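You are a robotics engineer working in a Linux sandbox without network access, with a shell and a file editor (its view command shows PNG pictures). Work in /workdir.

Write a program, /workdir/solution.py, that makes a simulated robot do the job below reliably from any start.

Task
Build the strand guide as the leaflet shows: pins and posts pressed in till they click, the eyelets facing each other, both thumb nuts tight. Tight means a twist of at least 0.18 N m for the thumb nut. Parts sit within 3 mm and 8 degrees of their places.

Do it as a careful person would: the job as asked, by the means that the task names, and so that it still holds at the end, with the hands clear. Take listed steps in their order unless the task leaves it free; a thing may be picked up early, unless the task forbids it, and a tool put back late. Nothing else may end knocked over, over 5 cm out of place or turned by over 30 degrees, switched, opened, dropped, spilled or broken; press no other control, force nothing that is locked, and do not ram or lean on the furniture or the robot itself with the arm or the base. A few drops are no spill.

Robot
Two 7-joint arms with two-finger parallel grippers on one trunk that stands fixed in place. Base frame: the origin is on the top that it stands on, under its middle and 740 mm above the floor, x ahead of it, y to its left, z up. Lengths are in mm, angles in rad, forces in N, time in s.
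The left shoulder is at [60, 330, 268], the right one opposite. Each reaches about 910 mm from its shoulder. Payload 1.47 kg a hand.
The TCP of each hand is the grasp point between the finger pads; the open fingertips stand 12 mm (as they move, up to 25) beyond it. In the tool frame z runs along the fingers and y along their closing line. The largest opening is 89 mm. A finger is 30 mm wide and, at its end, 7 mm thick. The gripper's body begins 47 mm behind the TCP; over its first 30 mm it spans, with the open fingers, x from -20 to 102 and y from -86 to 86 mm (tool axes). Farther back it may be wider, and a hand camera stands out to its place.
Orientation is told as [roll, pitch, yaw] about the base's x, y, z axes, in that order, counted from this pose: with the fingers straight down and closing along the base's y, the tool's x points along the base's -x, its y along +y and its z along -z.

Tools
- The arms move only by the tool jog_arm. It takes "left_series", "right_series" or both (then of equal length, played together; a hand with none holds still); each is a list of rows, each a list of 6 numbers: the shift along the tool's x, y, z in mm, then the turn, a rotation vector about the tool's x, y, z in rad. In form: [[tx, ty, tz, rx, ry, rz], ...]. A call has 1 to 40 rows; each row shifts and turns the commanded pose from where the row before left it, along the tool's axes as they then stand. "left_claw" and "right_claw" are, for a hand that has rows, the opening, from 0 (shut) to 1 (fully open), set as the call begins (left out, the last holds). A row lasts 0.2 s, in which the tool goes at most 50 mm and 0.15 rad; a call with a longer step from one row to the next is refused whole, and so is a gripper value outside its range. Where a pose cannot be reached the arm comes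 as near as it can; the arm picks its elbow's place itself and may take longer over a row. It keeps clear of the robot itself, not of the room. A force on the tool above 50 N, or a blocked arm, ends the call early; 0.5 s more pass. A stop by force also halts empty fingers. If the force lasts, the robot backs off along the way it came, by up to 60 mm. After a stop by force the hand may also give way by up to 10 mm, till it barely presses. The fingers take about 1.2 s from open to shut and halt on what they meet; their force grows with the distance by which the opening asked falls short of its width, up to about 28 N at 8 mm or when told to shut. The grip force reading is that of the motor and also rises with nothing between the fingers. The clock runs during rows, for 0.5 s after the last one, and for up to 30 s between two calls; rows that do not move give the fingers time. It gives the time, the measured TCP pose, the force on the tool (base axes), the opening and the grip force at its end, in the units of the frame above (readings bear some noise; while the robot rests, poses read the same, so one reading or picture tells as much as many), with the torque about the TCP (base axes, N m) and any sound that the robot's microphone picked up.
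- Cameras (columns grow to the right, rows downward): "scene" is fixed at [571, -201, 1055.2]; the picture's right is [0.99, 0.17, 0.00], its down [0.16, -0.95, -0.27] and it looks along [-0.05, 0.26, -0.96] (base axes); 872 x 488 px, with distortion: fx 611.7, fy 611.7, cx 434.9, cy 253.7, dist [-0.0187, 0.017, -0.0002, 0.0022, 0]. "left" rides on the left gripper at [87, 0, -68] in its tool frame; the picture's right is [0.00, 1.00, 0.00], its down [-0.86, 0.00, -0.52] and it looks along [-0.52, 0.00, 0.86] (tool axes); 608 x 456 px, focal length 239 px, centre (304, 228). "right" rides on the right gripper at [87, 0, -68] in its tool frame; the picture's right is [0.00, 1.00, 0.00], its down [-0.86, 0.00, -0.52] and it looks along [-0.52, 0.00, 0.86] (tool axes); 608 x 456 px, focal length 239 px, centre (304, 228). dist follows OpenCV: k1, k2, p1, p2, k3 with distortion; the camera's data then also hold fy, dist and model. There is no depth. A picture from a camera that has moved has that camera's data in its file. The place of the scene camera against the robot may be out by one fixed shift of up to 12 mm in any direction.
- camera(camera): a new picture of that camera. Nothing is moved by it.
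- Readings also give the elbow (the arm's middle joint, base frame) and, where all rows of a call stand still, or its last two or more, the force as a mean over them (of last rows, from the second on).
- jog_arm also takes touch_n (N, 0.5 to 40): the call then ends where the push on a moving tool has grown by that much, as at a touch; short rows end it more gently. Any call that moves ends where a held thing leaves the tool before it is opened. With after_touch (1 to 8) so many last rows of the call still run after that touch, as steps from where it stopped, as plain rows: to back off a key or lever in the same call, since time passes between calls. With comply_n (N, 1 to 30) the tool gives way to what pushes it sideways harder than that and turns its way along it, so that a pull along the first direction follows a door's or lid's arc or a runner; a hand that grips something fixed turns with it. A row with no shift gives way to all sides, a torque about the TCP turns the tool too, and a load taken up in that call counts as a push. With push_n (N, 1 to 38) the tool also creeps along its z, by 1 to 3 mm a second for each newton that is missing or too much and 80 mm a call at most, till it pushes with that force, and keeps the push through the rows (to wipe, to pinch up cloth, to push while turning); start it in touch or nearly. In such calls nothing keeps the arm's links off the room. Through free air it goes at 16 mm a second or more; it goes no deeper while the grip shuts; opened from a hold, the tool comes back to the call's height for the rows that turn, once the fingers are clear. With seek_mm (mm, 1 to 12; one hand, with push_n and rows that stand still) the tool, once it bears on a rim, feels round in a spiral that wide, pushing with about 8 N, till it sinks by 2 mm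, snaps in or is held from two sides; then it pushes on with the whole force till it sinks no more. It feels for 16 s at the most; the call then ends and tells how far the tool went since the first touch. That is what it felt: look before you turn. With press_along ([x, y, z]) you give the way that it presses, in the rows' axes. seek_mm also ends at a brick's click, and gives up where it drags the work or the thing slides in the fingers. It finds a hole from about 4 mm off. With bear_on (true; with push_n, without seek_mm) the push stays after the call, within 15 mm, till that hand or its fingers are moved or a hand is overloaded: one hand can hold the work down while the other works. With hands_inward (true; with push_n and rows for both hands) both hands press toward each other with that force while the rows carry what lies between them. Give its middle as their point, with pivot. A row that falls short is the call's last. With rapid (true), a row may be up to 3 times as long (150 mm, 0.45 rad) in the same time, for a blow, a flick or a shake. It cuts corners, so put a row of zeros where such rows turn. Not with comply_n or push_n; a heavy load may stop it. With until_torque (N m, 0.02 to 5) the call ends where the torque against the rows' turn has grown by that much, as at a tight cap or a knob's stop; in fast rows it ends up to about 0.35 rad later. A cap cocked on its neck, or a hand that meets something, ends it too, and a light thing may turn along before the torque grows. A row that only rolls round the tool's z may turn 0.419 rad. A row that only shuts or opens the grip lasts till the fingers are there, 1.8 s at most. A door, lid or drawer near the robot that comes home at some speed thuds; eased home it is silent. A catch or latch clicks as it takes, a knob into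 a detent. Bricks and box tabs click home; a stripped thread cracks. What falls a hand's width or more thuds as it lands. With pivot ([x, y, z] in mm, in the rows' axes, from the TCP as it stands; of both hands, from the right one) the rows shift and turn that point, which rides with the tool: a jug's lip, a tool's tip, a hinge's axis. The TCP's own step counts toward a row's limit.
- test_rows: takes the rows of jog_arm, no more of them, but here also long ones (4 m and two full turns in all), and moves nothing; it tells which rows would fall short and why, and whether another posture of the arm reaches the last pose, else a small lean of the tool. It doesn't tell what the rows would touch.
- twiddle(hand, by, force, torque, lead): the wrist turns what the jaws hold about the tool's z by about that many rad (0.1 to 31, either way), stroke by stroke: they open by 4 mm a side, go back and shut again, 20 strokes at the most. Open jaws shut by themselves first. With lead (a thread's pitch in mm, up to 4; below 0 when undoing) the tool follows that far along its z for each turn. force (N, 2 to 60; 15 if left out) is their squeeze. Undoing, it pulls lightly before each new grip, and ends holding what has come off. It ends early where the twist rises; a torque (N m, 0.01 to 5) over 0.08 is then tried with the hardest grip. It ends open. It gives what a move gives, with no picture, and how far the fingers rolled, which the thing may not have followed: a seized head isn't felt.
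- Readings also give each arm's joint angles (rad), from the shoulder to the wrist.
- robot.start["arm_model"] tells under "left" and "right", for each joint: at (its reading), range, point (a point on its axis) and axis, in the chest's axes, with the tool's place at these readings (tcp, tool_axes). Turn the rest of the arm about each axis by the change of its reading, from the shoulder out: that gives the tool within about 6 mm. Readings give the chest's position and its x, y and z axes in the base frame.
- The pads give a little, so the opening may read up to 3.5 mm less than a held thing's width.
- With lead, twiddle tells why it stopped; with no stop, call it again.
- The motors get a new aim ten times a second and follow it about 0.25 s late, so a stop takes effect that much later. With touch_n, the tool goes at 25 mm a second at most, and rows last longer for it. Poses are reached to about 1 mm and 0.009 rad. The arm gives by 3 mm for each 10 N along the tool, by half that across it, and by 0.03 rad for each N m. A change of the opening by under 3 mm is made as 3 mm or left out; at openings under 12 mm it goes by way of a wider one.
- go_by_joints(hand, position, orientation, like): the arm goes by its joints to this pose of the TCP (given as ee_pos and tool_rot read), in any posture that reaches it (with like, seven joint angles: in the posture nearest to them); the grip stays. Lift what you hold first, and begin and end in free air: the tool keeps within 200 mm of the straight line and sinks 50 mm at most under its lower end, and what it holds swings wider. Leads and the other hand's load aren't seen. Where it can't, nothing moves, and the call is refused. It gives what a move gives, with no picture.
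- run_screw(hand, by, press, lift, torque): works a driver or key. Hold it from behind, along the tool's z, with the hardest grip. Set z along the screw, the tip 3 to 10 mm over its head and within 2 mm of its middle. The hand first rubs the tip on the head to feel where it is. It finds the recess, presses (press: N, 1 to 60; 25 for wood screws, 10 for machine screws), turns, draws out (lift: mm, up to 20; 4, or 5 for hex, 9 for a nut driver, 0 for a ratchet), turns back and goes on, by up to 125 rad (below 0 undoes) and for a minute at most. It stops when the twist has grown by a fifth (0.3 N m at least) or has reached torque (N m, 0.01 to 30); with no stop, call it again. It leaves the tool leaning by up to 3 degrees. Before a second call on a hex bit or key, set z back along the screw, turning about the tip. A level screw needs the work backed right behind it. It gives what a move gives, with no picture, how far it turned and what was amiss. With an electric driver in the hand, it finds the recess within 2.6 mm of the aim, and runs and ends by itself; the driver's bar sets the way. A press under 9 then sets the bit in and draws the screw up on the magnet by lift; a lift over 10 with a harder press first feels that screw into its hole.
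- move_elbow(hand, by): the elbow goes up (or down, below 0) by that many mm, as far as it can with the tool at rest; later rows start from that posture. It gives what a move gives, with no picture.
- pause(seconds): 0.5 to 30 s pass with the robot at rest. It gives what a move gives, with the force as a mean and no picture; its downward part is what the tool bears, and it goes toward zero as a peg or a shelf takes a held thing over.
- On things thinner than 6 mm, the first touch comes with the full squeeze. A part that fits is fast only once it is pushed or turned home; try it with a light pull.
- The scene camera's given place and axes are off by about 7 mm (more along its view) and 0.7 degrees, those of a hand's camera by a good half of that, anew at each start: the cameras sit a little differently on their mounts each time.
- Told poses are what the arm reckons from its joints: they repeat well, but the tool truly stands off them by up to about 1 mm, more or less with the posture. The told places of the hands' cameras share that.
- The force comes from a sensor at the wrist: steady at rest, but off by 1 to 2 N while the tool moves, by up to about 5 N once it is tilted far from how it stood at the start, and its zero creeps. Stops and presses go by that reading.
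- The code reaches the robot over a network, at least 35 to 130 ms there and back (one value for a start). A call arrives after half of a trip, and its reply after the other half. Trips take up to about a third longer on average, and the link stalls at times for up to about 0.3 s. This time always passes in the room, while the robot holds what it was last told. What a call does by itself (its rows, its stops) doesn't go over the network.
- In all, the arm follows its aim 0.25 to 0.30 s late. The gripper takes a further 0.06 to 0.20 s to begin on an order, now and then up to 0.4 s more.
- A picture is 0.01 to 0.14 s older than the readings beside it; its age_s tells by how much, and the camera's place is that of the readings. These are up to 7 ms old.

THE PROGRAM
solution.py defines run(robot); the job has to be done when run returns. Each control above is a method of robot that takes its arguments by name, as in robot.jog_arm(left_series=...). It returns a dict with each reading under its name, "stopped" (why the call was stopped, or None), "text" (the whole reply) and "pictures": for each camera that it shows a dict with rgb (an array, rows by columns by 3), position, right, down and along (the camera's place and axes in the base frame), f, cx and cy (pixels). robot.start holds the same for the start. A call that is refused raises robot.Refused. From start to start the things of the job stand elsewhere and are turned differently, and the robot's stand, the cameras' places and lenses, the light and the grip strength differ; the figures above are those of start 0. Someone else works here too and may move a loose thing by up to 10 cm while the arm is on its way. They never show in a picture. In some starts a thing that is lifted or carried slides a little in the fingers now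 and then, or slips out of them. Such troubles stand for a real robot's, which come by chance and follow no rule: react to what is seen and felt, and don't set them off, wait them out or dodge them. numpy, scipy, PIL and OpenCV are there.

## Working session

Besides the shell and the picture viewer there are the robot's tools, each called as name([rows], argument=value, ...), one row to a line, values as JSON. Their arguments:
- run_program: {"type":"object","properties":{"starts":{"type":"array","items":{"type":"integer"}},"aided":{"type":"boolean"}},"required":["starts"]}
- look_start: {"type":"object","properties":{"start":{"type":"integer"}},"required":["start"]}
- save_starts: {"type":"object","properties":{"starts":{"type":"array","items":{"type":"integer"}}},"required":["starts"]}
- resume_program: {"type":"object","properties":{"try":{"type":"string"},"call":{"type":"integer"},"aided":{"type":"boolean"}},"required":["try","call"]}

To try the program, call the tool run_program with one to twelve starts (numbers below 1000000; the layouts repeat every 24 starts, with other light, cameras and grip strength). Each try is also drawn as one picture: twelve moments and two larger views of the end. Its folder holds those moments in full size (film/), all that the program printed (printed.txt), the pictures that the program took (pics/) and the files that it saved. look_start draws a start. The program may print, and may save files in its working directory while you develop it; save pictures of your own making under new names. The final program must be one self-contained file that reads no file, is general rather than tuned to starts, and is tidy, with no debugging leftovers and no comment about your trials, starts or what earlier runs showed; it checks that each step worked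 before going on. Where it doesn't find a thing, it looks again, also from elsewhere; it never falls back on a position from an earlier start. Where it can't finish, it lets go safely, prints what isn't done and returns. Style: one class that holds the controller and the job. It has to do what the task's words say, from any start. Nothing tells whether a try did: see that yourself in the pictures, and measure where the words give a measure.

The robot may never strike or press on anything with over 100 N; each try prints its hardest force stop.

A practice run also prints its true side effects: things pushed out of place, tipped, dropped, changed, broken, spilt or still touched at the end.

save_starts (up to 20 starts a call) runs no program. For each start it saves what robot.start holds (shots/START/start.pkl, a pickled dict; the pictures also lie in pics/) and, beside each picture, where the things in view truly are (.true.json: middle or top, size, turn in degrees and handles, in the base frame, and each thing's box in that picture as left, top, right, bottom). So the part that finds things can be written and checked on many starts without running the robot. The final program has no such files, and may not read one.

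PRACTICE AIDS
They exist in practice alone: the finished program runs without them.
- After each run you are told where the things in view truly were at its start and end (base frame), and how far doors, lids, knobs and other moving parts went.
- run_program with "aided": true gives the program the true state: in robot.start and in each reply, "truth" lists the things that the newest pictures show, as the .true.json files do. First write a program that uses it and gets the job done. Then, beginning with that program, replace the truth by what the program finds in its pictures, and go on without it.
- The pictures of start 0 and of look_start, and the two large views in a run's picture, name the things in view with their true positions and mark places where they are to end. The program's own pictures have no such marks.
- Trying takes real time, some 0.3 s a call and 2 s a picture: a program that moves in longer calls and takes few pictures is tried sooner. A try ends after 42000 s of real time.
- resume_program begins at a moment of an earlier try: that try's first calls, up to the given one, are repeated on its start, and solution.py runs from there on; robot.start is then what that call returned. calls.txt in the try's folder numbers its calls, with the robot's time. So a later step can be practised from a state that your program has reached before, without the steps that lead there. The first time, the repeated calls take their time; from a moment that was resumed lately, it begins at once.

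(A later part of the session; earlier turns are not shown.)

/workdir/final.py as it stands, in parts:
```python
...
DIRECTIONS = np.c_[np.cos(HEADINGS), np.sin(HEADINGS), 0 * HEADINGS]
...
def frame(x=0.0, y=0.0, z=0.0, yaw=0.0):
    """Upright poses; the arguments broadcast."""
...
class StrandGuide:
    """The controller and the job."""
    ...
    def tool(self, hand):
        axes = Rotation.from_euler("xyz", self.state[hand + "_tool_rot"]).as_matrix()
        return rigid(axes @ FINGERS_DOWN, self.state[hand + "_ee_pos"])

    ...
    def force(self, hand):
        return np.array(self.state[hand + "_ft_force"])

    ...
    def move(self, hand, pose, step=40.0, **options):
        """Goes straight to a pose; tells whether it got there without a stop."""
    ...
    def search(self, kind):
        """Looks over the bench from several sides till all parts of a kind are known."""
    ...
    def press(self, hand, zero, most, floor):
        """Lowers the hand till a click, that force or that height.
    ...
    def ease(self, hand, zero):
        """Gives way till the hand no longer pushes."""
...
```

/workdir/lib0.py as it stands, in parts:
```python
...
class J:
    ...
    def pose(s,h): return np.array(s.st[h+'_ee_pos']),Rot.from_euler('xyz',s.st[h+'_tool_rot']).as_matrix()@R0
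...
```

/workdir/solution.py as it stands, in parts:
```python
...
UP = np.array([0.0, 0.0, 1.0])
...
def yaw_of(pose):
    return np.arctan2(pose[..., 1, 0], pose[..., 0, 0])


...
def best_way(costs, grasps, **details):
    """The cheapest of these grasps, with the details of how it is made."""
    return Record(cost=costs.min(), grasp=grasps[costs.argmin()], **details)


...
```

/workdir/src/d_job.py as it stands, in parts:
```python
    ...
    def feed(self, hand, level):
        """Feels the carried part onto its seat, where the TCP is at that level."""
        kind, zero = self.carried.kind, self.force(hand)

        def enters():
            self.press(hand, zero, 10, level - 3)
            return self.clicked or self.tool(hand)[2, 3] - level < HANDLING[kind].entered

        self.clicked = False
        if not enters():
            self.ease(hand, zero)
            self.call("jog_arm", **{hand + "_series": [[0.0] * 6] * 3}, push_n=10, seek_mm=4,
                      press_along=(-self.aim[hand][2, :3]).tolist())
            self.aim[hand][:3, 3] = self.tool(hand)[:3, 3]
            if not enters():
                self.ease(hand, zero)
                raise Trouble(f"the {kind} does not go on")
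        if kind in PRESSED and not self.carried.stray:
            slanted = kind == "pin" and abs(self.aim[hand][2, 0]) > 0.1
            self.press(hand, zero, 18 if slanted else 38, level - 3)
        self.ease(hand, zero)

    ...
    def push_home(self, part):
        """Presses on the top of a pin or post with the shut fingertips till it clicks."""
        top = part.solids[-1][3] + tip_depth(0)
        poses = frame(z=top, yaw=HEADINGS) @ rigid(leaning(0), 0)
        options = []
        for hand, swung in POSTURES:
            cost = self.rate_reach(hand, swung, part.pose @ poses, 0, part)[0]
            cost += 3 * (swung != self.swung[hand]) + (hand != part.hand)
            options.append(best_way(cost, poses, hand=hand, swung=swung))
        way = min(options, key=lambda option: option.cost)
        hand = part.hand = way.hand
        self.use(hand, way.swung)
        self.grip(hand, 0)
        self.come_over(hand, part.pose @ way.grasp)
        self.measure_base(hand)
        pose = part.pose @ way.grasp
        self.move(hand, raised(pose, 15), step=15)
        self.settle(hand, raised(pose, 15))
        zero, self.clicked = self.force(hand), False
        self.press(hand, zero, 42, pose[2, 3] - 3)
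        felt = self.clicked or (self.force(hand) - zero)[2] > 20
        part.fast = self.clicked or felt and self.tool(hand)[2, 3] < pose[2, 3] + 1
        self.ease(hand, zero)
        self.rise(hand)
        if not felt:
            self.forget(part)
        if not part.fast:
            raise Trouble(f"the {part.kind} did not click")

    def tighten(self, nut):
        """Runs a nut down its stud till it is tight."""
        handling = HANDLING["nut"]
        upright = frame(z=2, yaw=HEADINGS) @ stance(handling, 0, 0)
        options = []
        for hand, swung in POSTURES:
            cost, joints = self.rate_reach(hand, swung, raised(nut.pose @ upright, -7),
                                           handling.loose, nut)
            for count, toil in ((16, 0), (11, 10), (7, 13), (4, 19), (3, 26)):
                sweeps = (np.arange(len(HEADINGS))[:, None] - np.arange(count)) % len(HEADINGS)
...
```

```bash
cd /workdir; cat mk.sh; cat dev.py 2>/dev/null | head -90; ls; sed -n 305,400p src/d_job.py
```

```text
#!/bin/bash
# mk.sh [stop step] [resume state file]
cd /workdir
{ cat src/a_geometry.py; printf "\n\n"; cat src/b_vision.py; printf "\n\n"; cat src/c_motion.py src/d_job.py; } | python3 -c "import sys,re; print(re.sub(chr(10)+chr(123)+\"4,\"+chr(125),chr(10)*3,sys.stdin.read()),end=\"\")" > final.py
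{ cat final.py; echo "STOP=${1:-99}; RESUME='${2:-}'"; cat dev.py; } > solution.py
python3 -m py_compile solution.py


# ======== development harness (not part of the final program)
import pickle, os, time, traceback, json
np.set_printoptions(suppress=True, precision=1, linewidth=200)
_NAMES={'axle pin':'pin','grooved roller':'roller','eyelet post':'post','spacer sleeve':'sleeve','roller guard':'guard','thumb nut':'nut','strand guide base':'base'}
class Spy:
    def __init__(s, robot, n0=0):
        s._r=robot; s.n=n0; s.Refused=robot.Refused; s.start=robot.start; s.log=open('log.txt','w',buffering=1); s.truth=None; s.t=0
    def __getattr__(s, name):
        def f(**k):
            s.n+=1
            try: r=getattr(s._r,name)(**k)
            except s.Refused as e:
                s.log.write('%d %s REFUSED %s\n'%(s.n,name,str(e)[:200])); raise
            if name=='camera':
                s.truth=r.get('truth'); os.makedirs('v',exist_ok=True); cv2.imwrite('v/%d.png'%s.n,np.asarray(r['pictures'][k['camera']]['rgb'],np.uint8)[...,::-1]); s.log.write('%d camera %s\n'%(s.n,k['camera'])); return r
            h=k.get('hand') or ('left' if 'left_series' in k else 'right' if 'right_series' in k else getattr(s,'h','left')); s.h=h; s.t=r['time_s']
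            extra=[l for l in r['text'].split('\n') if l and not l.startswith(('left','right','chest','time_s','stop'))]
            o={a.split('_')[0] if 'claw' not in a else 'claw':round(b,2) for a,b in k.items() if a in('touch_n','seek_mm','by') or a.endswith('claw')}
            s.log.write('%d %.0fs %s %s %s %s F%s w%.1f %s %s %s\n'%(s.n,s.t,name[:5],h[0],o or '',np.array(r[h+'_ee_pos']),np.array(r[h+'_ft_force']),r[h+'_gripper_width'],np.round(r[h+'_joint angles'],2).tolist() if name=='go_by_joints' or 'leant' in r['text'] or k.get('touch_n')==8 else '',(r['stopped'] or '').replace('the force on the tool','F').split('; the commanded')[0][:110],' | '.join(extra)[:300]))
            return r
        return f
def _d(it):
    return '%s(%.1f %.1f %.1f %.1f° f%.2f)'%(it.kind,*it.pose[:3,3],np.degrees(yaw_of(it.pose)),getattr(it,'fit',0))
class Dev(StrandGuide):
    def say(s,*a): s.robot.log.write('# '+' '.join(str(x) for x in a)+'\n')
    def true(s,it):
        c=apply(it.pose,np.array([[*(it.solids[0][:2]),(it.solids[0][2]+it.solids[-1][3])/2]]))[0]
        T=[t for t in s.robot.truth or [] if _NAMES.get(t['name'])==it.kind]
        if not T: return ''
        t=min(T,key=lambda t:norm(t['centre']-c)); return 'true-est %s tilt %s yaw %s'%(t['centre']-c,t['tilt'],t['yaw'])
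    def look(s,hand):
        v=StrandGuide.look(s,hand)
        os.makedirs('v',exist_ok=True); getattr(s,'nviews',[]).append(s.robot.n)
        pickle.dump(dict(hand=hand,tool=v.tool,opening=v.opening,mount=s.mount[hand],told=v.told,f=v.f,truth=s.robot.truth,base=s.base,parts=s.parts,trays=s.trays,leaflet=s.leaflet,carried=s.carried,caller=traceback.extract_stack()[-2].name),open('v/%d.pkl'%s.robot.n,'wb'))
        return v
    def gauge(s,hand):
        StrandGuide.gauge(s,hand); m=s.mount[hand]; s.say('mount',hand,m[:3,3],np.degrees(Rotation.from_matrix(m[:3,:3]).as_rotvec()).round(2).tolist(),_d(s.base),s.true(s.base))
    def find_everything(s):
        if s.base is None:
            StrandGuide.find_everything(s); s.say('survey',s.leaflet and _d(s.leaflet),*[_d(t) for t in s.things()])
    def track_base(s,view):
        r=StrandGuide.track_base(s,view); s.say('base',r,_d(s.base),s.true(s.base)); return r
    def plan(s,part,*a):
        w=StrandGuide.plan(s,part,*a); T=part.pose@w.grasp
        s.say('plan',_d(part),w.hand,w.swung,'cost %.1f lean %.2f head %.0f'%(w.cost,np.arcsin(T[2,0]),np.degrees(yaw_of(T))),w.purpose); return w
    def inspect(s,kind,spot,guards):
        n=s.robot.n; s.nviews=[]; p=StrandGuide.inspect(s,kind,spot,guards)
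        T=[t for t in s.robot.truth or [] if _NAMES.get(t['name'])==kind and norm(t['centre']-spot)<45]
        t=min(T,key=lambda t:norm(t['centre']-spot)) if T else None
        s.say('stray',kind,spot,p and 'tilt %.0f fit %.2f col %.2f'%(np.degrees(tilt_of(p.pose)),p.fit,p.colour),t and 'true tilt %s'%t['tilt'],t and p and 'err (%.1f %.1f %.1f)'%tuple(bounds(p)[0]-t['centre']))
        s.say('INSPECT',json.dumps([kind,n,s.nviews,spot.tolist(),t and t['centre'],t and t['tilt'],t and t['yaw']])); return p
    def plan_meeting(s,part):
        w=StrandGuide.plan_meeting(s,part); s.say('meet cost %.1f par %.1f'%(w.cost,abs((part.held@w.grasp)[1,1])),np.round(w.joints,2).tolist()); return w
    def feed(s,hand,level,*a):
        s.say('load',_d(s.carried),s.true(s.carried)); s.say('feed level %.1f'%level); return StrandGuide.feed(s,hand,level,*a)
    def confirm(s,part):
        n=s.robot.n; StrandGuide.confirm(s,part); s.say('confirm',_d(part),s.true(part),'AGAIN' if s.robot.n>n+1 else '')
    def insist(s,kind,place):
        k=STEPS.index((kind,place))
        if k<s.skip: return
        s.say('==== step',k,kind,place,'after call',s.robot.n)
        pickle.dump((s.robot.n,k,{a:b for a,b in s.__dict__.items() if a not in('robot','state','skip')}),open('state%d.pkl'%k,'wb'))
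        if k>=STOP: raise Trouble('dev stop')
        StrandGuide.insist(s,kind,place)
_init=Trouble.__init__
def run(robot):
    if RESUME:
        n,k,d=pickle.load(open(RESUME,'rb')); j=Dev.__new__(Dev); j.__dict__.update(d); j.robot=Spy(robot,n); j.state=robot.start; j.skip=k
    else:
        j=Dev(Spy(robot)); j.skip=0
    def init(e,*a): _init(e,*a); j.say('TROUBLE',*a)
    Trouble.__init__=init
    try: j.build()
    except Exception: j.say(traceback.format_exc()); print(traceback.format_exc()[-600:])
    print('t=%.0f calls=%d'%(j.robot.t,j.robot.n))
__pycache__
dev.py
dev0.py
e.py
ed.py
final.py
geo1.py
geo2.py
kin.py
kin2.py
lib0.py
mk.sh
mkd.sh
pics
runs
shots
sl.sh
sm.py
solution.py
src
src_024
src_026
src_032
src_034
src_038
src_039
start0
tmp
tools.py
vt.py
        handling = HANDLING[part.kind]
        stances = list(product(LEANS, (0, -4, 4) if part.kind == "roller" else (0,)))
        turns = np.array([0, np.pi]) if part.kind == "post" else HEADINGS
        axis = frame(*part.solids[-1][:2])
        grasps = np.vstack([axis @ frame(yaw=turns) @ stance(handling, *s) for s in stances])
        seated = self.seat(part, place) @ grasps
        extra = [3 * abs(lean) + 6 * lean ** 2 + 0.1 * abs(offset) for lean, offset in stances]
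        options = []
        for hand, swung in POSTURES:
            cost = self.rate_take(hand, swung, part, grasps, handling.width, handling.wide)
            put = self.rate_reach(hand, swung, seated, handling.loose, part)[0]
            if part.kind != "guard":
                put = np.repeat(put.reshape(len(stances), -1).min(1), len(turns))
            cost += put + np.repeat(extra, len(turns))
            options.append(best_way(cost, grasps, hand=hand, swung=swung, width=handling.width,
                                    wide=handling.wide, purpose="set"))
        if handling.foot and tilt_of(part.pose) > 0.6:
            options += self.plan_by_foot(part)
        if handling.foot and part.stray:
            options += self.plan_rescue(part)
        return min(options, key=lambda option: option.cost)

    def plan_by_foot(self, part):
        """Ways to take a fallen part by its foot, so that the other hand can take it over."""
        grasps, shares = foot_grasps(part.kind)
        turns = np.arange(4) * np.pi / 2 if part.kind == "post" else HEADINGS
        grasps = (frame(yaw=turns)[:, None] @ grasps).reshape(-1, 4, 4)
        width = HANDLING[part.kind].foot[2]
        extra = 15 + 12 * (1 - np.tile(shares, len(turns))) + 3 * (grasps[:, 2, 0] > 0)
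        extra += 4 * (1 + (part.pose @ grasps)[:, 2, 2])
        options = []
        for (hand, swung), wide in product(POSTURES, (width + 16, width + 9)):
            cost = self.rate_take(hand, swung, part, grasps, width, wide) - (wide - width) / 4
            options.append(best_way(cost + extra, grasps, hand=hand, swung=swung, width=width,
                                    wide=wide, purpose="pass"))
        return options

    def plan_rescue(self, part):
        """Ways to pinch a fallen part across its axis or end to end, just to get it free."""
        top, axis = part.solids[-1][3], part.pose[:3, 2]
        bearing = np.arctan2(axis[1], axis[0]) if abs(axis[2]) < 0.98 else yaw_of(part.pose)
        pinches = [(z, 2 * (a if part.kind != "post" else 6), 0)
                   for _, _, bottom, end, a, _ in part.solids
                   for z in np.linspace(bottom + 3, end - 3, 1 + int((end - bottom) / 10))]
        if abs(axis[2]) < 0.25:
            pinches.append((top / 2, top, np.pi / 2))
        stances = list(product((1, -1), (0, 0.35, -0.35, 0.7, -0.7), (6, 3, 0, -3)))
        options = []
        for (z, width, turn), x in product(pinches, (0, 7, -7, 12, -12)):
            point = apply(part.pose, np.array([[0, 0, z]]))[0]
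            tip = tip_depth(width)
            grasps = np.array([inv(part.pose) @ frame(*point, bearing + turn + np.arccos(side))
                               @ rigid(leaning(lean), 0) @ frame(side * x, 0, depth - tip)
                               for side, lean, depth in stances])
            extra = np.array([6 * abs(lean) + 60 * max(0.25 - depth / width, 0) ** 1.5
                              for _, lean, depth in stances]) + abs(x) / 3 + 24 + 8 * self.rescues
            between = apply(inv(grasps[0]), hull(part.solids))
            wide = max(width, 2 * abs(between[abs(between[:, 0]) < 18, 1]).max(initial=0)) + 10
            for hand, swung in POSTURES:
                cost = self.rate_take(hand, swung, part, grasps, width, wide) + extra
                options.append(best_way(cost, grasps, hand=hand, swung=swung, width=None,
                                        wide=wide, purpose="free"))
        return options

    def open_spot(self, near):
        """A place on the bench, in or between the trays, that is clear of everything."""
        grid = np.array(list(product((-60, 0, 60), (-60, 0, 60), (0,))))
        ends = [apply(tray.pose, grid) for tray in self.trays]
        spots = np.linspace(ends[0], ends[-1], 41).reshape(-1, 3)
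        room = np.min([gap_to(item, spots) for item in self.screens(self.carried)], 0)
        return spots[(np.minimum(room, 70) - norm(spots - near, axis=1) / 20).argmax()]

    # ------------------------------------------------------------ taking and setting parts

    def come_over(self, hand, pose):
        """Brings the hand over a pose, at the carrying height."""
        high = raised(pose, CARRY_HEIGHT - pose[2, 3])
        if not self.go(hand, high):
            raise Trouble("the hand cannot get over its place")

    def rise(self, hand):
        self.shift(hand, UP * max(0, CARRY_HEIGHT - self.aim[hand][2, 3]), step=20)

    def reach_down(self, hand, pose, height, what):
        """Lowers the open fingers round a part from that height, feeling for what is in the way."""
        self.move(hand, raised(pose, height))
        self.settle(hand, raised(pose, height))
        for _ in range(2):
            if not self.shift(hand, -UP * height / 2, step=5, touch_n=8):
                if self.tool(hand)[2, 3] > pose[2, 3] + 2.5:
                    raise Trouble(f"the fingers met something beside the {what}")
                self.shift(hand, UP)

    def pick(self, kind, place):
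        """Takes a loose part of that kind, in a grasp that suits its place on the base."""
        loose = self.loose(kind)
```

```bash
cd /workdir; sed -n 1,175p src/a_geometry.py
```

```text
"""Builds the strand guide with two arms, guided by the hand cameras and by touch.

The parts are found by fitting their outlines to the pictures, felt onto their seats in the
leaflet's order and checked one by one. A part that falls is sought and taken up again.

Lengths are in mm and angles in rad. A pose is a 4 x 4 matrix; a part's own frame
has its origin in the middle of its underside and its z up.
"""
from contextlib import suppress
from itertools import product
from types import SimpleNamespace as Record

import cv2
import numpy as np
from numpy.linalg import inv, norm
from scipy.optimize import least_squares
from scipy.spatial.transform import Rotation

HANDS = ("left", "right")
UP = np.array([0.0, 0.0, 1.0])
FINGERS_DOWN = np.diag([-1.0, 1.0, -1.0])
FULL_OPENING = 88.8
CAMERA_PLACE = np.array([87.0, 0.0, -68.0])
CAMERA_PITCH = 0.543
HEADINGS = np.radians(np.arange(-180, 180, 10.0))
DIRECTIONS = np.c_[np.cos(HEADINGS), np.sin(HEADINGS), 0 * HEADINGS]

PIN_PLACES = [(30, 16.5), (-30, 16.5), (60, -16.5), (0, -16.5), (-60, -16.5)]
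POST_PLACES = [(106, 0), (-106, 0)]
STUD_PLACES = [(75, 32), (-75, 32)]
BASE_TOP = 18.0
TRAY_FLOOR = 4.0
TRAY_RIM = 13.0
RACK_TOP = 15.0
TRAY_HALF = (134.0, 126.0)
LEAFLET_WIDTH = 420.0
# Cross-sections (y, z) of the leaflet's stand; the printed sheet joins the first two corners.
LEAFLET_SECTIONS = {
    "leaflet": np.array([(0.0, 4.0), (150.0, 264.0), (200.0, 0.0)]),
    "lying leaflet": np.array([(0.0, 198.0), (230.0, 4.0), (-35.0, 0.0)]),
}

# Solids are upright prisms (x, y, bottom, top, a, b): a box with half sides a and b, or
# a cylinder of radius a where b is 0. Marks are flat rings and squares (x, y, z, a, b).
SOLIDS = {
    "base": [(0, 0, 0, 18, 125, 52)] + [(x, y, 18, 58, 4, 0) for x, y in STUD_PLACES],
    "pin": [(0, 0, 0, 10, 4, 0), (0, 0, 10, 16, 8, 0), (0, 0, 16, 40, 4, 0)],
    "roller": [(0, 0, 0, 14, 18, 0)],
    "post": [(0, 0, 0, 10.6, 4.9, 4.9), (0, 0, 10.6, 33.4, 6.4, 12.4)],
    "sleeve": [(0, 0, 0, 22, 9, 0)],
    "guard": [(0, 2, 0, 5, 92, 44), (0, 12, 5, 25, 10, 0)],
    "nut": [(0, 0, 0, 5, 7.6, 0), (0, 0, 5, 16, 13.3, 0)],
    "tray": [(side * (TRAY_HALF[0] - 1.5), 0, 0, TRAY_RIM, 1.5, TRAY_HALF[1]) for side in (-1, 1)]
    + [(0, side * (TRAY_HALF[1] - 1.5), 0, TRAY_RIM, TRAY_HALF[0], 1.5) for side in (-1, 1)],
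}
MARKS = {
    "base": [(x, y, 18, 4.1, 0) for x, y in PIN_PLACES]
    + [(x, y, 18, 5.1, 5.1) for x, y in POST_PLACES],
    "roller": [(0, 0, 14, 9.5, 0), (0, 0, 14, 4.5, 0)],
    "sleeve": [(0, 0, 22, 4.7, 0)],
    "guard": [(x, y, 5, 5, 0) for x, y in PIN_PLACES + STUD_PLACES],
    "nut": [(0, 0, 16, 4, 0), (0, 0, 0, 4, 0)],
}
EYELET = Record(height=23.0, out=7.5, radius=6.3)
# The solid by whose top a thing's colour is sought.
FACES = {kind: SOLIDS[kind][index] for kind, index in dict(
    base=0, pin=1, roller=0, post=1, sleeve=0, guard=0, nut=1).items()}
FACES["tray"] = (0, 0, 0, TRAY_RIM, *TRAY_HALF)
ROUND = ("pin", "roller", "sleeve", "nut")
# Parts whose colour no other kind has.
UNMISTAKABLE = ("roller", "post", "sleeve")
# Likely errors of shifts and turns: of a thing that stands level, and of a camera's seat.
LEVEL = np.array([10, 10, 0, 0, 0, 0.3])
MOUNT_ERRORS = np.array([3, 3, 5, 0.006, 0.006, 0.006])

# How each part is handled. tips: height of the fingertips over its underside; width: what
# the grip reads on it; wide, loose: openings to take it and to let it go; waits, sits: height
# of its underside in the tray and on the base; travel: from the rim to its seat; entered: how
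# near its seat it surely is past the rim; foot: where and how wide a fallen one is held.
HANDLING = {
    "pin": Record(tips=17.0, width=8, wide=26, loose=22, waits=5, sits=8, travel=10,
                  entered=8.5, foot=(10, 16, 16)),
    "roller": Record(tips=3.6, width=36, wide=52, loose=44, waits=4, sits=24, travel=24,
                     entered=7, foot=(0, 5, 36)),
    "post": Record(tips=16.0, width=26, wide=42, loose=38, waits=5, sits=8, travel=10,
                   entered=6.5, foot=(0, 8, 10)),
    "sleeve": Record(tips=7.5, width=18, wide=36, loose=30, waits=4, sits=18, travel=40,
                     entered=7, foot=(0, 8.5, 18)),
    "guard": Record(tips=9.5, width=20, wide=40, loose=34, waits=20, sits=40, travel=18,
                    entered=5.5, foot=None),
    "nut": Record(tips=3.0, width=26.5, wide=42, loose=38, waits=4, sits=52.4, travel=5.6,
                  entered=3.6, foot=(0, 4, 16)),
}
# How a dropped part may come to rest: its spin about its own axis, then its tilt.
UPRIGHT, ON_SIDE, UPENDED = (0, 0), (0, np.pi / 2), (0, np.pi)
RESTS = {
    "pin": [UPRIGHT, (0, 0.6), (0, 1.2), (0, 1.736), (0, 2.2), (0, 2.65), UPENDED],
    "roller": [UPRIGHT, (0, 0.5), (0, 1.0), ON_SIDE],
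    "post": [UPRIGHT, UPENDED,
             *product(np.arange(4) * np.pi / 4, (0.55, 1.05, np.pi / 2, 2.1, 2.6))],
    "sleeve": [UPRIGHT, (0, 0.5), (0, 1.0), ON_SIDE],
    "nut": [UPRIGHT, (0, 0.5), (0, 1.03), ON_SIDE, (0, 2.1), (0, 2.6), UPENDED],
}
NUT_TIGHT_HEIGHT = 45.0
PITCH = 1.25
TIGHTENING_TORQUE = 0.25
# The least fit of outline and of colour by which a part is known, in the order of the search.
LEAST = dict(roller=(0.45, 0.5), post=(0.33, 0.5), guard=(0.3, 0.5), sleeve=(0.33, 0.5),
             pin=(0.3, 0.75), nut=(0.48, 0.6))
LEAST_WHEN_FALLEN = dict(roller=(0.15, 0.6), post=(0.25, 0.6), guard=(0.15, 0.6),
                         sleeve=(0.3, 0.45), pin=(0.15, 0.6), nut=(0.26, 0.6))

PRESSED = ("pin", "post")
STEPS = [(kind, place) for kind, places in (
    ("pin", PIN_PLACES), ("roller", PIN_PLACES), ("post", POST_PLACES), ("sleeve", STUD_PLACES),
    ("guard", [(0, 0)]), ("nut", STUD_PLACES)) for place in places]
CARRY_HEIGHT = 130.0
ATTEMPTS = 10
UNREACHABLE = 1000.0
LEANS = (0.0, 0.26, 0.52, 0.7, -0.2)
# Bearings of the shoulder that turn the upper arm's bulge away from the work.
TUCKED, SWUNG = -0.7, -2.97
# Where the hands may meet: low beside the base, in its frame, or in the open before the robot.
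LOW_MEETINGS = np.array([(-70, -70, 160), (0, -90, 190)])
HIGH_MEETINGS = np.array([(430, -30, 230), (450, 40, 340)])
# The ways to work: which hand, and whether its shoulder is swung round.
POSTURES = (("left", False), ("left", True), ("right", False))
# The points at which the hands look in turn for the things, and the middle of the bench.
LOOKOUTS = (("left", (380, 230, 250)), ("right", (450, 0, 250)),
            ("right", (420, -330, 150)), ("left", (660, 300, 150)))
BENCH_MIDDLE = np.array([450.0, 0.0])
SURVEY_DISTANCES = (500, 420, 560)


class Trouble(Exception):
    """A step did not work."""


# ---------------------------------------------------------------- poses

def frame(x=0.0, y=0.0, z=0.0, yaw=0.0):
    """Upright poses; the arguments broadcast."""
    x, y, z, yaw = np.broadcast_arrays(x, y, z, yaw)
    pose = np.zeros(x.shape + (4, 4))
    pose[..., 0, 0] = pose[..., 1, 1] = np.cos(yaw)
    pose[..., 1, 0], pose[..., 0, 1] = np.sin(yaw), -np.sin(yaw)
    pose[..., 2, 2] = pose[..., 3, 3] = 1
    pose[..., 0, 3], pose[..., 1, 3], pose[..., 2, 3] = x, y, z
    return pose


def rigid(axes, place):
    pose = np.eye(4)
    pose[:3, :3], pose[:3, 3] = axes, place
    return pose


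def screw(step):
    """The pose made of a shift and a rotation vector."""
    return rigid(Rotation.from_rotvec(step[3:]).as_matrix(), step[:3])


def tipped(tilt):
    """The pose turned about y, which takes z toward x."""
    return screw(np.array([0, 0, 0, 0, tilt, 0.0]))


def leaning(lean):
    """Tool axes with the camera on the +x side and the fingertips tipped toward that side."""
    c, s = np.cos(lean), np.sin(lean)
    return np.array([[c, 0, s], [0, -1, 0], [s, 0, -c]])


def apply(pose, points):
    """Takes rows of points out of a pose's frame; poses may be stacked."""
```

```bash
cd /workdir; cp final.py final_039.py; { cat final.py; cat <<'EOF'

def run(robot):
    np.set_printoptions(suppress=True, precision=1)
    j=StrandGuide(robot); h='right'
    o=j.call
    def call(name,**k):
        o(name,**k); s=j.state
        print(np.array(s[h+'_ee_pos']),np.array(s[h+'_ft_force']),np.round(s[h+'_torque'],2).tolist(),s[h+'_gripper_width'],(s['stopped'] or '')[:30],[l for l in s['text'].split('\n') if 'sound' in l or 'click' in l or 'snap' in l])
    j.call=call
    print(j.tool(h).round(3).tolist(), j.force(h))
    zero=j.force(h); z=j.tool(h)[2,3]
    j.press(h,zero,42,z-18)
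    j.ease(h,zero)
EOF
} > solution.py
python3 - <<'EOF'
import cv2,numpy as np
ims=[cv2.imread('runs/040_start248/pics/%d_right.png'%n) for n in (222,226,239,241,261,288)]
cv2.imwrite('tmp/o.png',np.vstack([np.hstack(ims[:3]),np.hstack(ims[3:])]))
EOF
```

```text
(no output)
```

resume_program(try="040_start248", call=229)

```text
start 248: the program ran to its end; ended at 365 s after 17 calls; force stops 1, the hardest at 63 N; side effects: none; picture: runs/041_start248/film.png
truly, at the start (base frame, mm): strand guide base middle [433.0, -115.0, 29.0], turned 72.0 degrees; grooved roller middle [587.0, -509.0, 11.0], turned 89.0 degrees; grooved roller middle [588.0, -429.0, 11.0], turned 89.0 degrees; grooved roller middle [589.0, -349.0, 11.0], turned 89.0 degrees; grooved roller middle [512.0, -468.0, 11.0], turned 89.0 degrees; grooved roller middle [514.0, -388.0, 11.0], turned 89.0 degrees; spacer sleeve middle [604.0, 197.0, 15.0], turned 103.0 degrees; spacer sleeve middle [589.0, 259.0, 15.0], turned 103.0 degrees; roller guard middle [448.0, 193.0, 33.0], turned 103.0 degrees; axle pin middle [421.0, -526.0, 25.0], turned 89.0 degrees; axle pin middle [422.0, -476.0, 25.0], turned 89.0 degrees; axle pin middle [423.0, -426.0, 25.0], turned 89.0 degrees; axle pin middle [424.0, -376.0, 25.0], turned 89.0 degrees; axle pin middle [425.0, -326.0, 25.0], turned 89.0 degrees; eyelet post middle [542.0, 179.0, 22.0], turned 103.0 degrees; thumb nut middle [609.0, 133.0, 12.0], turned 103.0 degrees
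truly, at the end (base frame, mm): strand guide base middle [433.0, -115.0, 29.0], turned 72.0 degrees; grooved roller middle [587.0, -509.0, 11.0], turned 89.0 degrees; grooved roller middle [588.0, -429.0, 11.0], turned 89.0 degrees; grooved roller middle [589.0, -349.0, 11.0], turned 89.0 degrees; grooved roller middle [512.0, -468.0, 11.0], turned 89.0 degrees; grooved roller middle [514.0, -388.0, 11.0], turned 89.0 degrees; spacer sleeve middle [604.0, 197.0, 15.0], turned 103.0 degrees; spacer sleeve middle [589.0, 259.0, 15.0], turned 103.0 degrees; roller guard middle [448.0, 193.0, 33.0], turned 103.0 degrees; axle pin middle [432.0, -176.0, 29.0], turned -27.0 degrees; axle pin middle [449.0, -120.0, 28.0], turned -129.0 degrees; axle pin middle [467.0, -63.0, 28.0], turned -120.0 degrees; axle pin middle [408.0, -138.0, 28.0], turned -59.0 degrees; axle pin middle [427.0, -81.0, 28.0], turned -159.0 degrees; eyelet post middle [542.0, 179.0, 22.0], turned 103.0 degrees; thumb nut middle [609.0, 133.0, 12.0], turned 103.0 degrees
[[-0.308, -0.951, -0.001, 430.9], [-0.951, 0.308, -0.002, -176.7], [0.002, 0.0, -1.0, 87.3], [0.0, 0.0, 0.0, 1.0]] [0.  0.2 0.1]
[ 430.8 -176.5   77.4] [0.4 0.5 0.7] [-0.06, -0.01, -0.01] 0.0 stopped in row 8 (right hand): []
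[ 431.1 -176.4   77.3] [-1.1 -0.2  4.4] [-0.07, -0.04, 0.0] 0.0  []
[ 431.3 -176.4   77.2] [-1.3 -0.5  8. ] [-0.07, -0.03, -0.01] 0.0  []
[ 431.8 -176.3   77. ] [-1.1 -0.5 11.1] [-0.08, -0.06, -0.02] 0.0  []
[ 432.  -176.4   76.9] [-2.3  0.4 14.9] [-0.05, -0.05, -0.03] 0.0  []
[ 432.1 -176.4   76.9] [-1.6  0.4 16.4] [-0.03, -0.04, -0.01] 0.0  []
[ 432.  -176.5   76.8] [ 0.   0.7 18.9] [-0.03, -0.12, -0.02] 0.0  []
[ 432.  -176.4   76.7] [ 0.4 -1.3 22.6] [-0.05, -0.16, -0.02] 0.0  []
[ 432.  -176.4   76.6] [ 0.4 -1.5 25.9] [-0.08, -0.16, -0.03] 0.0  []
[ 432.  -176.3   76.5] [ 0.4 -1.6 29.3] [-0.09, -0.17, -0.05] 0.0  []
[ 432.2 -176.    76.5] [-0.4 -0.7 32.9] [-0.02, -0.14, -0.05] 0.0  []
[ 432.2 -176.    76.5] [ 0.9 -0.5 35.2] [-0.04, -0.15, -0.05] 0.0  []
[ 432.2 -176.    76.4] [ 0.7 -0.7 38.7] [-0.06, -0.22, -0.05] 0.0  []
[ 432.2 -176.1   76.3] [ 2.1  1.2 41.1] [-0.02, -0.26, -0.06] 0.0  []
[ 432.2 -176.2   76.2] [ 2.2  1.1 44.5] [-0.03, -0.24, -0.04] 0.0  []
[ 427.8 -178.2   72.8] [-1.9  0.3  3.7] [-0.1, 0.05, -0.01] 0.0 stopped in row 2 (right hand): ['heard: snap']
[ 427.5 -178.    73.6] [0.  0.6 0.1] [-0.1, -0.01, -0.01] 0.0  []
```

View /workdir/tmp/o.png

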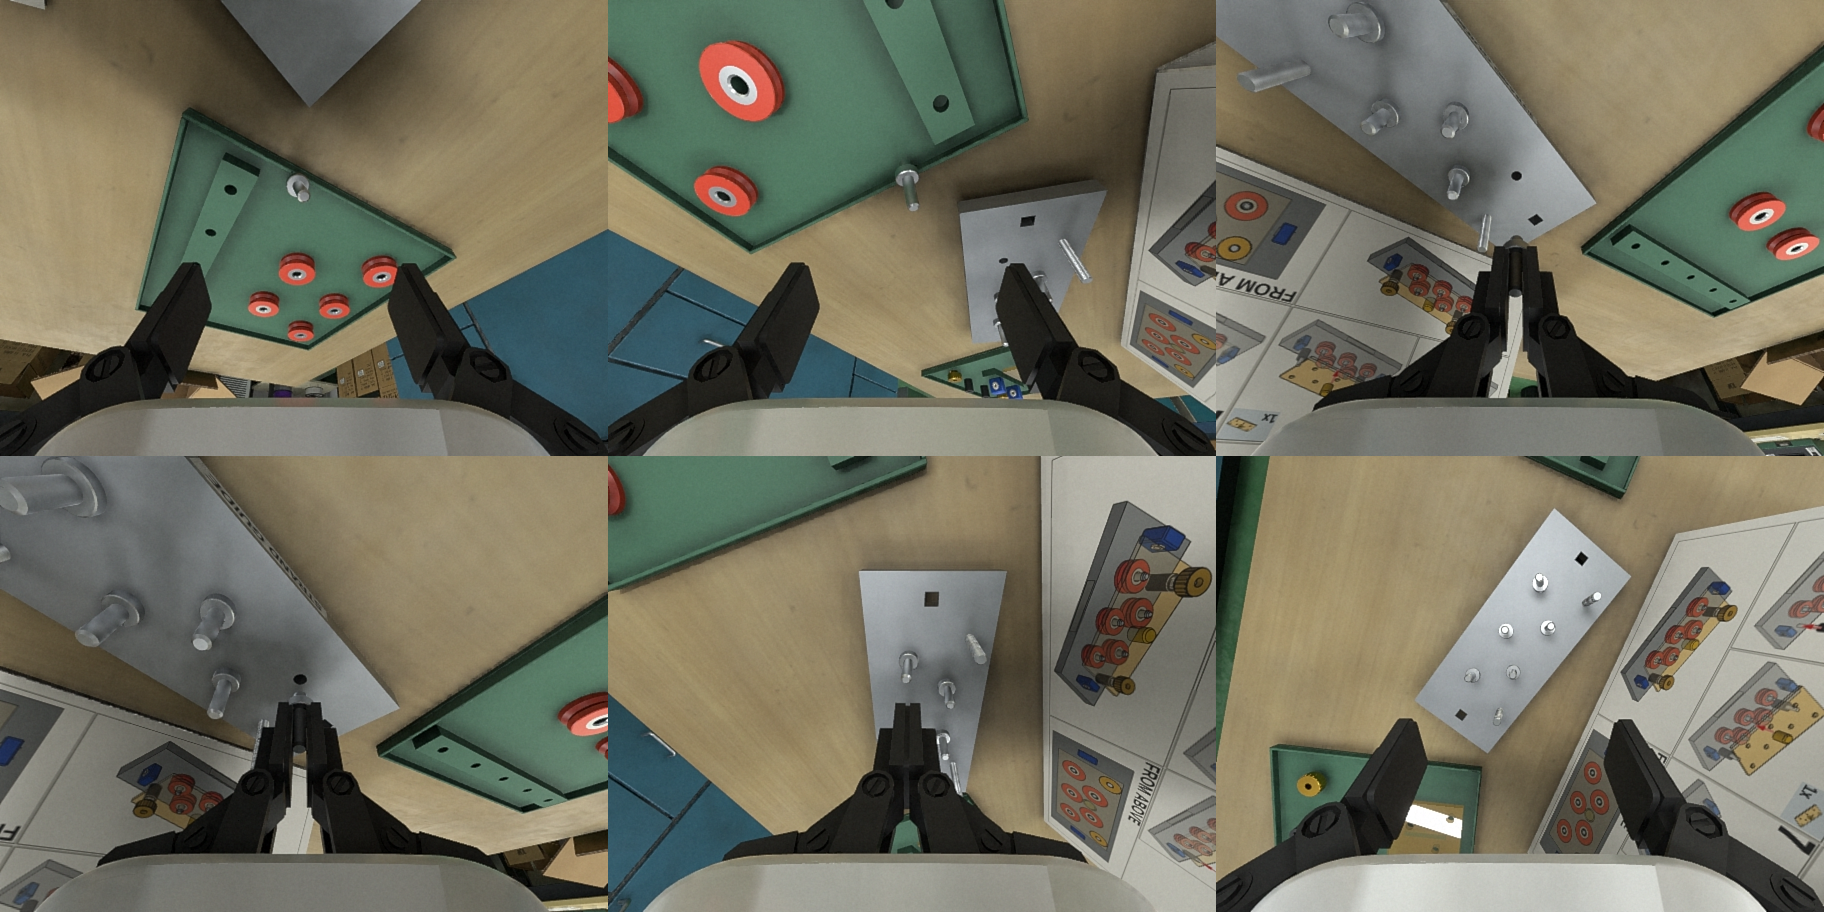

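```bash
cd /workdir; cp final.py solution.py; python3 - <<'EOF'
import glob,re
n=0
for f in sorted(glob.glob('runs/0[23]*/log.txt')):
    L=open(f).read().split('\n'); step=''
    for i,l in enumerate(L):
        if l.startswith('# ==== step'): step=l.split()[4]
        if 'snap' in l or 'click' in l:
            m=re.search(r' w([\d.]+)',l)
            if l.startswith('#'): print(f,l); continue
            if m and float(m.group(1))<2:
                p=re.search(r'F\[(.*?)\]',L[i-1]); 
                k=i-1
                while 'touch' not in L[k] and k>i-25:k-=1
                print(f[5:16],step,'steps',i-k,'before',p and p.group(1),'|',re.search(r'\[(.*?)\]',L[k]).group(1).split()[-1],re.search(r'\[(.*?)\]',l).group(1).split()[-1], 'STOP' if 'stopped' in l else '')
EOF
```

```text
runs/024_start7/log.txt # TROUBLE the pin did not click
027_start11 pin steps 13 before -2.9 -2.8 45.1 | 76.2 72.2 
runs/027_start11/log.txt # TROUBLE the pin did not click
027_start14 pin steps 11 before -2.9  1.3 45.2 | 77.4 74.4 
runs/027_start14/log.txt # TROUBLE the pin did not click
027_start4/ pin steps 12 before -1.6 -2.2 42.  | 77. 73.1 
runs/027_start4/log.txt # TROUBLE the pin did not click
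027_start4/ pin steps 7 before -1.8  2.5 32.8 | 76.6 73.4 STOP
027_start4/ pin steps 4 before  0.   0.5 16.2 | 76.1 73.3 
027_start4/ pin steps 3 before -0.2  0.  11.  | 74.2 73.6 
027_start7/ pin steps 12 before -3.  -2.2 45.6 | 77. 72.8 STOP
runs/027_start7/log.txt # TROUBLE the pin did not click
027_start9/ pin steps 7 before -1.4  0.3 18.6 | 76.4 72.4 
runs/031_start16/log.txt # TROUBLE the pin did not click
031_start16 pin steps 10 before -0.8 -2.4 26.6 | 78.1 72.5 
032_start16 pin steps 14 before -1.6  1.2 26.8 | 78.2 71. 
032_start16 pin steps 8 before  0.8  1.6 21.9 | 77.3 72.5 
032_start16 pin steps 6 before  1.3  0.1 13.6 | 76.8 72.4 
032_start17 pin steps 7 before  1.2 -1.3 17.1 | 77.3 72.2 
032_start17 pin steps 10 before -0.6  0.8 21.5 | 77.7 71.9 
032_start18 pin steps 7 before  0.   0.8 13.5 | 77.2 72.7 
032_start18 pin steps 11 before  0.1 -1.1 23.5 | 78.8 72.6 STOP
032_start18 pin steps 13 before  0.7 -2.  24.8 | 79.7 72.8 STOP
032_start18 pin steps 5 before -0.6 -0.4  9.3 | 76.4 73.6 
033_start16 pin steps 11 before  1.6  0.5 26.6 | 79.4 72.4 
033_start16 pin steps 7 before  1.1  0.  17.9 | 77.6 72.6 
033_start16 pin steps 14 before -0.4  0.5 25.6 | 78.2 71.2 STOP
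033_start16 pin steps 6 before  0.9  0.6 14.5 | 77. 72.4 
033_start16 pin steps 7 before  0.8  0.4 14.7 | 75.8 71.5 
033_start17 pin steps 9 before  2.  -0.6 17.9 | 77.3 72. STOP
033_start17 pin steps 13 before  0.8 -2.9 30.6 | 77.4 72.5 
033_start17 pin steps 7 before  0.8 -1.1 17.4 | 77. 72.4 STOP
033_start17 pin steps 10 before  2.5 -1.9 20.1 | 77.8 72. 
033_start17 pin steps 5 before  1.  -2.  11.4 | 76.5 72.4 
033_start19 pin steps 8 before -0.8  0.6 16.1 | 77.8 72.8 
033_start19 pin steps 9 before  1.7 -0.5 21.  | 77.8 72. 
033_start19 pin steps 10 before -1.2 -1.  22.3 | 79.3 71.9 
033_start19 pin steps 6 before  0.6 -0.4 13.1 | 77. 72. 
033_start21 pin steps 10 before -0.8 -0.6 20.9 | 78.9 72.7 STOP
033_start21 pin steps 6 before -0.7  0.2 16.7 | 77.2 72.5 
033_start21 pin steps 10 before -1.8  1.3 31.1 | 77.2 72.8 
033_start21 pin steps 18 before  0.   3.4 40.9 | 79.5 72.1 
033_start21 pin steps 6 before  0.1  0.  16.2 | 77.2 72.3 
035_start13 pin steps 10 before  0.2  0.1 19.9 | 77.6 73.3 STOP
035_start13 post steps 6 before -1.5  0.2 16.3 | 67.6 66.5 
035_start13 post steps 11 before -2.3 -7.7 31.8 | 68.7 67.2 
035_start14 pin steps 10 before  0.6  0.  24.1 | 79.9 73.6 STOP
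035_start14 pin steps 8 before  0.9  0.  18.  | 77.5 72.2 
035_start14 post steps 12 before -2.1 -7.1 25.6 | 67.8 66.6 
035_start20 pin steps 10 before -0.3 -0.1 21.8 | 77.4 72.7 
035_start22 pin steps 7 before  0.7  0.7 15.2 | 76.9 71.9 
035_start22 pin steps 11 before  0.4 -0.3 23.9 | 77. 72.3 STOP
035_start22 post steps 13 before -4.9 -5.8 29.8 | 67.6 66.2 
035_start22 post steps 9 before -2.3 -3.3 28.1 | 67.5 66.3 
035_start23 pin steps 11 before -0.6  0.9 23.6 | 76.5 71.6 
035_start23 post steps 10 before -1.7 -1.7 21.1 | 67.4 66. 
035_start23 post steps 6 before -1.2 -1.3 16.8 | 67.4 66.2 
035_start4/ pin steps 11 before -0.2  1.6 23.4 | 76.9 72.3 
035_start4/ pin steps 7 before  0.1  0.3 17.7 | 75.9 72.2 
038_start13 pin steps 10 before -0.7  0.6 20.4 | 77.3 73.1 
038_start13 post steps 5 before -2.3  1.6 15.4 | 67.4 66.2 
038_start13 post steps 11 before -3.8 -7.3 31.9 | 68.7 67.3 
038_start23 pin steps 11 before -0.7  1.4 23.6 | 76.7 71.8 
038_start23 post steps 10 before -3.  -2.7 21.3 | 67.4 66. 
038_start6/ pin steps 12 before -0.7  0.1 24.3 | 79.4 72.4 
038_start6/ pin steps 9 before  1.5  1.2 20.4 | 77. 72.3 
038_start6/ post steps 11 before -2.6 -2.5 25.6 | 67.7 66.6 
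038_start6/ post steps 6 before -0.9 -3.1 18.9 | 67.5 66.6 
```

```bash
cd /workdir; python3 - <<'EOF'
import glob,re,numpy as np,collections
D=collections.defaultdict(list)
for f in sorted(glob.glob('runs/0[23]*/log.txt')):
    L=open(f).read().split('\n'); step=''
    for i,l in enumerate(L):
        if l.startswith('# ==== step'): step=l.split()[4]
        if 'snap' in l and not l.startswith('#'):
            m=re.search(r' w([\d.]+)',l); p=re.search(r'F\[(.*?)\]',L[i-1])
            if m and float(m.group(1))>2 and p: D[step].append(float(p.group(1).split()[2]))
for k,v in D.items(): print(k,len(v),np.percentile(v,[0,10,50,90,100]))
EOF
sed -n 120,160p runs/040_start248/calls.txt | awk '{printf "%s:%s ",$1,$4}'
```

```text
pin 141 [-0.1 10.7 15.9 23.  30. ]
post 34 [ 9.8  14.26 20.9  26.42 30.6 ]
120:camera 121:jog_arm 122:jog_arm 123:jog_arm 124:jog_arm 125:jog_arm 126:jog_arm 127:jog_arm 128:jog_arm 129:jog_arm 130:jog_arm 131:jog_arm 132:jog_arm 133:jog_arm 134:jog_arm 135:jog_arm 136:jog_arm 137:camera 138:jog_arm 139:go_by_joints 140:pause 141:jog_arm 142:camera 143:jog_arm 144:jog_arm 145:jog_arm 146:jog_arm 147:jog_arm 148:go_by_joints 149:pause 150:camera 151:jog_arm 152:camera 153:jog_arm 154:jog_arm 155:jog_arm 156:jog_arm 157:jog_arm 158:jog_arm 159:jog_arm 160:jog_arm 
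```

```bash
cd /workdir; cat > tmp/probe.py <<'EOF'

def run(robot):
    np.set_printoptions(suppress=True, precision=1)
    j=StrandGuide(robot); h='right'
    o=j.call
    def call(name,**k):
        o(name,**k); s=j.state
        print(np.array(s[h+'_ee_pos']),np.array(s[h+'_ft_force']),(s['stopped'] or '')[:20],[l for l in s['text'].split('\n') if 'snap' in l] or '')
    j.call=call
    zero=j.force(h); z=j.tool(h)[2,3]
    for most in (24,33,42):
        j.press(h,zero,most,z-18)
        line=j.aim[h]
        print('rock')
        for aside in list(3*DIRECTIONS[::6])+[np.zeros(3)]:
            if j.clicked: break
            j.move(h,frame(*aside)@line)
    j.ease(h,zero)
EOF
cat final.py tmp/probe.py > solution.py
```

```text
(no output)
```

resume_program(try="040_start248", call=229)

```text
start 248: the program ran to its end; ended at 359 s after 11 calls; force stops 1, the hardest at 50 N; side effects: sg pin0 is still touched; picture: runs/042_start248/film.png
truly, at the start (base frame, mm): strand guide base middle [433.0, -115.0, 29.0], turned 72.0 degrees; grooved roller middle [587.0, -509.0, 11.0], turned 89.0 degrees; grooved roller middle [588.0, -429.0, 11.0], turned 89.0 degrees; grooved roller middle [589.0, -349.0, 11.0], turned 89.0 degrees; grooved roller middle [512.0, -468.0, 11.0], turned 89.0 degrees; grooved roller middle [514.0, -388.0, 11.0], turned 89.0 degrees; spacer sleeve middle [604.0, 197.0, 15.0], turned 103.0 degrees; spacer sleeve middle [589.0, 259.0, 15.0], turned 103.0 degrees; roller guard middle [448.0, 193.0, 33.0], turned 103.0 degrees; axle pin middle [421.0, -526.0, 25.0], turned 89.0 degrees; axle pin middle [422.0, -476.0, 25.0], turned 89.0 degrees; axle pin middle [423.0, -426.0, 25.0], turned 89.0 degrees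; axle pin middle [424.0, -376.0, 25.0], turned 89.0 degrees; axle pin middle [425.0, -326.0, 25.0], turned 89.0 degrees; eyelet post middle [542.0, 179.0, 22.0], turned 103.0 degrees; thumb nut middle [609.0, 133.0, 12.0], turned 103.0 degrees
truly, at the end (base frame, mm): strand guide base middle [433.0, -115.0, 29.0], turned 72.0 degrees; grooved roller middle [587.0, -509.0, 11.0], turned 89.0 degrees; grooved roller middle [588.0, -429.0, 11.0], turned 89.0 degrees; grooved roller middle [589.0, -349.0, 11.0], turned 89.0 degrees; grooved roller middle [512.0, -468.0, 11.0], turned 89.0 degrees; grooved roller middle [514.0, -388.0, 11.0], turned 89.0 degrees; spacer sleeve middle [604.0, 197.0, 15.0], turned 103.0 degrees; spacer sleeve middle [589.0, 259.0, 15.0], turned 103.0 degrees; roller guard middle [448.0, 193.0, 33.0], turned 103.0 degrees; axle pin middle [431.0, -177.0, 28.0], turned -27.0 degrees; axle pin middle [449.0, -120.0, 28.0], turned -129.0 degrees; axle pin middle [467.0, -63.0, 28.0], turned -120.0 degrees; axle pin middle [408.0, -138.0, 28.0], turned -59.0 degrees; axle pin middle [427.0, -81.0, 28.0], turned -159.0 degrees; eyelet post middle [542.0, 179.0, 22.0], turned 103.0 degrees; thumb nut middle [609.0, 133.0, 12.0], turned 103.0 degrees
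[ 430.8 -176.5   77.4] [0.4 0.5 0.7] stopped in row 8 (ri 
[ 431.1 -176.4   77.3] [-1.1 -0.2  4.4]  
[ 431.3 -176.4   77.2] [-1.3 -0.5  8. ]  
[ 431.8 -176.3   77. ] [-1.1 -0.5 11.1]  
[ 432.  -176.4   76.9] [-2.3  0.4 14.9]  
[ 432.1 -176.4   76.9] [-1.6  0.4 16.4]  
[ 432.  -176.5   76.8] [ 0.   0.7 18.9]  
[ 432.  -176.4   76.7] [ 0.4 -1.3 22.6]  
[ 432.  -176.4   76.6] [ 0.4 -1.5 25.9]  
rock
[ 426.4 -178.4   72.4] [0.  0.8 0.3] stopped in row 2 (ri ['heard: snap']
rock
rock
[ 426.8 -178.2   72.4] [-0.6  0.4  0.9]
```

```bash
cd /workdir; cat ed.py; cat mkd.sh | head -20; python3 - <<'EOF'
p='src/d_job.py'; s=open(p).read()
old='''            cost += 3 * (swung != self.swung[hand]) + (hand != part.hand)
            options.append(best_way(cost, poses, hand=hand, swung=swung))
'''
new='''            cost += 3 * (swung != self.swung[hand]) + (hand != part.hand)
            cost += sum(3 * np.cos(yaw_of(part.pose @ poses) - yaw) ** 8 for _, yaw in self.tried)
            options.append(best_way(cost, poses, hand=hand, swung=swung))
'''
assert old in s; s=s.replace(old,new)
old='''        zero, self.clicked = self.force(hand), False
        self.press(hand, zero, 42, pose[2, 3] - 3)
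        felt = self.clicked or (self.force(hand) - zero)[2] > 20
        part.fast = self.clicked or felt and self.tool(hand)[2, 3] < pose[2, 3] + 1
        self.ease(hand, zero)
'''
new='''        zero, self.clicked = self.force(hand), False
        for most in (23, 32, 41):
            self.press(hand, zero, most, pose[2, 3] - 3)
            self.rock(hand)
        felt = self.clicked or (self.force(hand) - zero)[2] > 20
        part.fast = self.clicked or felt and self.tool(hand)[2, 3] < pose[2, 3] + 1
        self.tried = [] if part.fast else self.tried + [(hand, yaw_of(pose))]
        self.ease(hand, zero)
'''
assert old in s; s=s.replace(old,new)
old='''    def tighten(self, nut):
'''
new='''    def rock(self, hand):
        """Sways the pressing hand round its line, which frees a part cocked in its socket."""
        line = self.aim[hand]
        for aside in [*3 * DIRECTIONS[::6], 0 * UP]:
            if not self.clicked:
                self.move(hand, frame(*aside) @ line)

    def tighten(self, nut):
'''
assert old in s; s=s.replace(old,new)
open(p,'w').write(s)
EOF
./mk.sh 5; sed -i 's/if kind in PRESSED and not self.carried.stray:/if False:/' solution.py; grep -c "if False" solution.py
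```

```text
def ed(f,*pairs):
    p='/workdir/src/'+f if not f.startswith('dev') else '/workdir/'+f; s=open(p).read()
    for a,b in zip(pairs[::2],pairs[1::2]):
        assert s.count(a)==1,(s.count(a),a)
        s=s.replace(a,b)
    open(p,'w').write(s)
def sub(f,start,end,new):
    p='/workdir/src/'+f; s=open(p).read(); a=s.index(start); b=s.index(end,a+1) if end else len(s)
    open(p,'w').write(s[:a]+new+s[b:])
#!/bin/bash
# mkd.sh stop drops skip ends [resume]
cd /workdir; ./mk.sh $1 $5; { echo "DROPS=$2; SKIP=$3; ENDS=$4"; cat tmp/dropper.py; } >> solution.py; python3 -m py_compile solution.py
1
```

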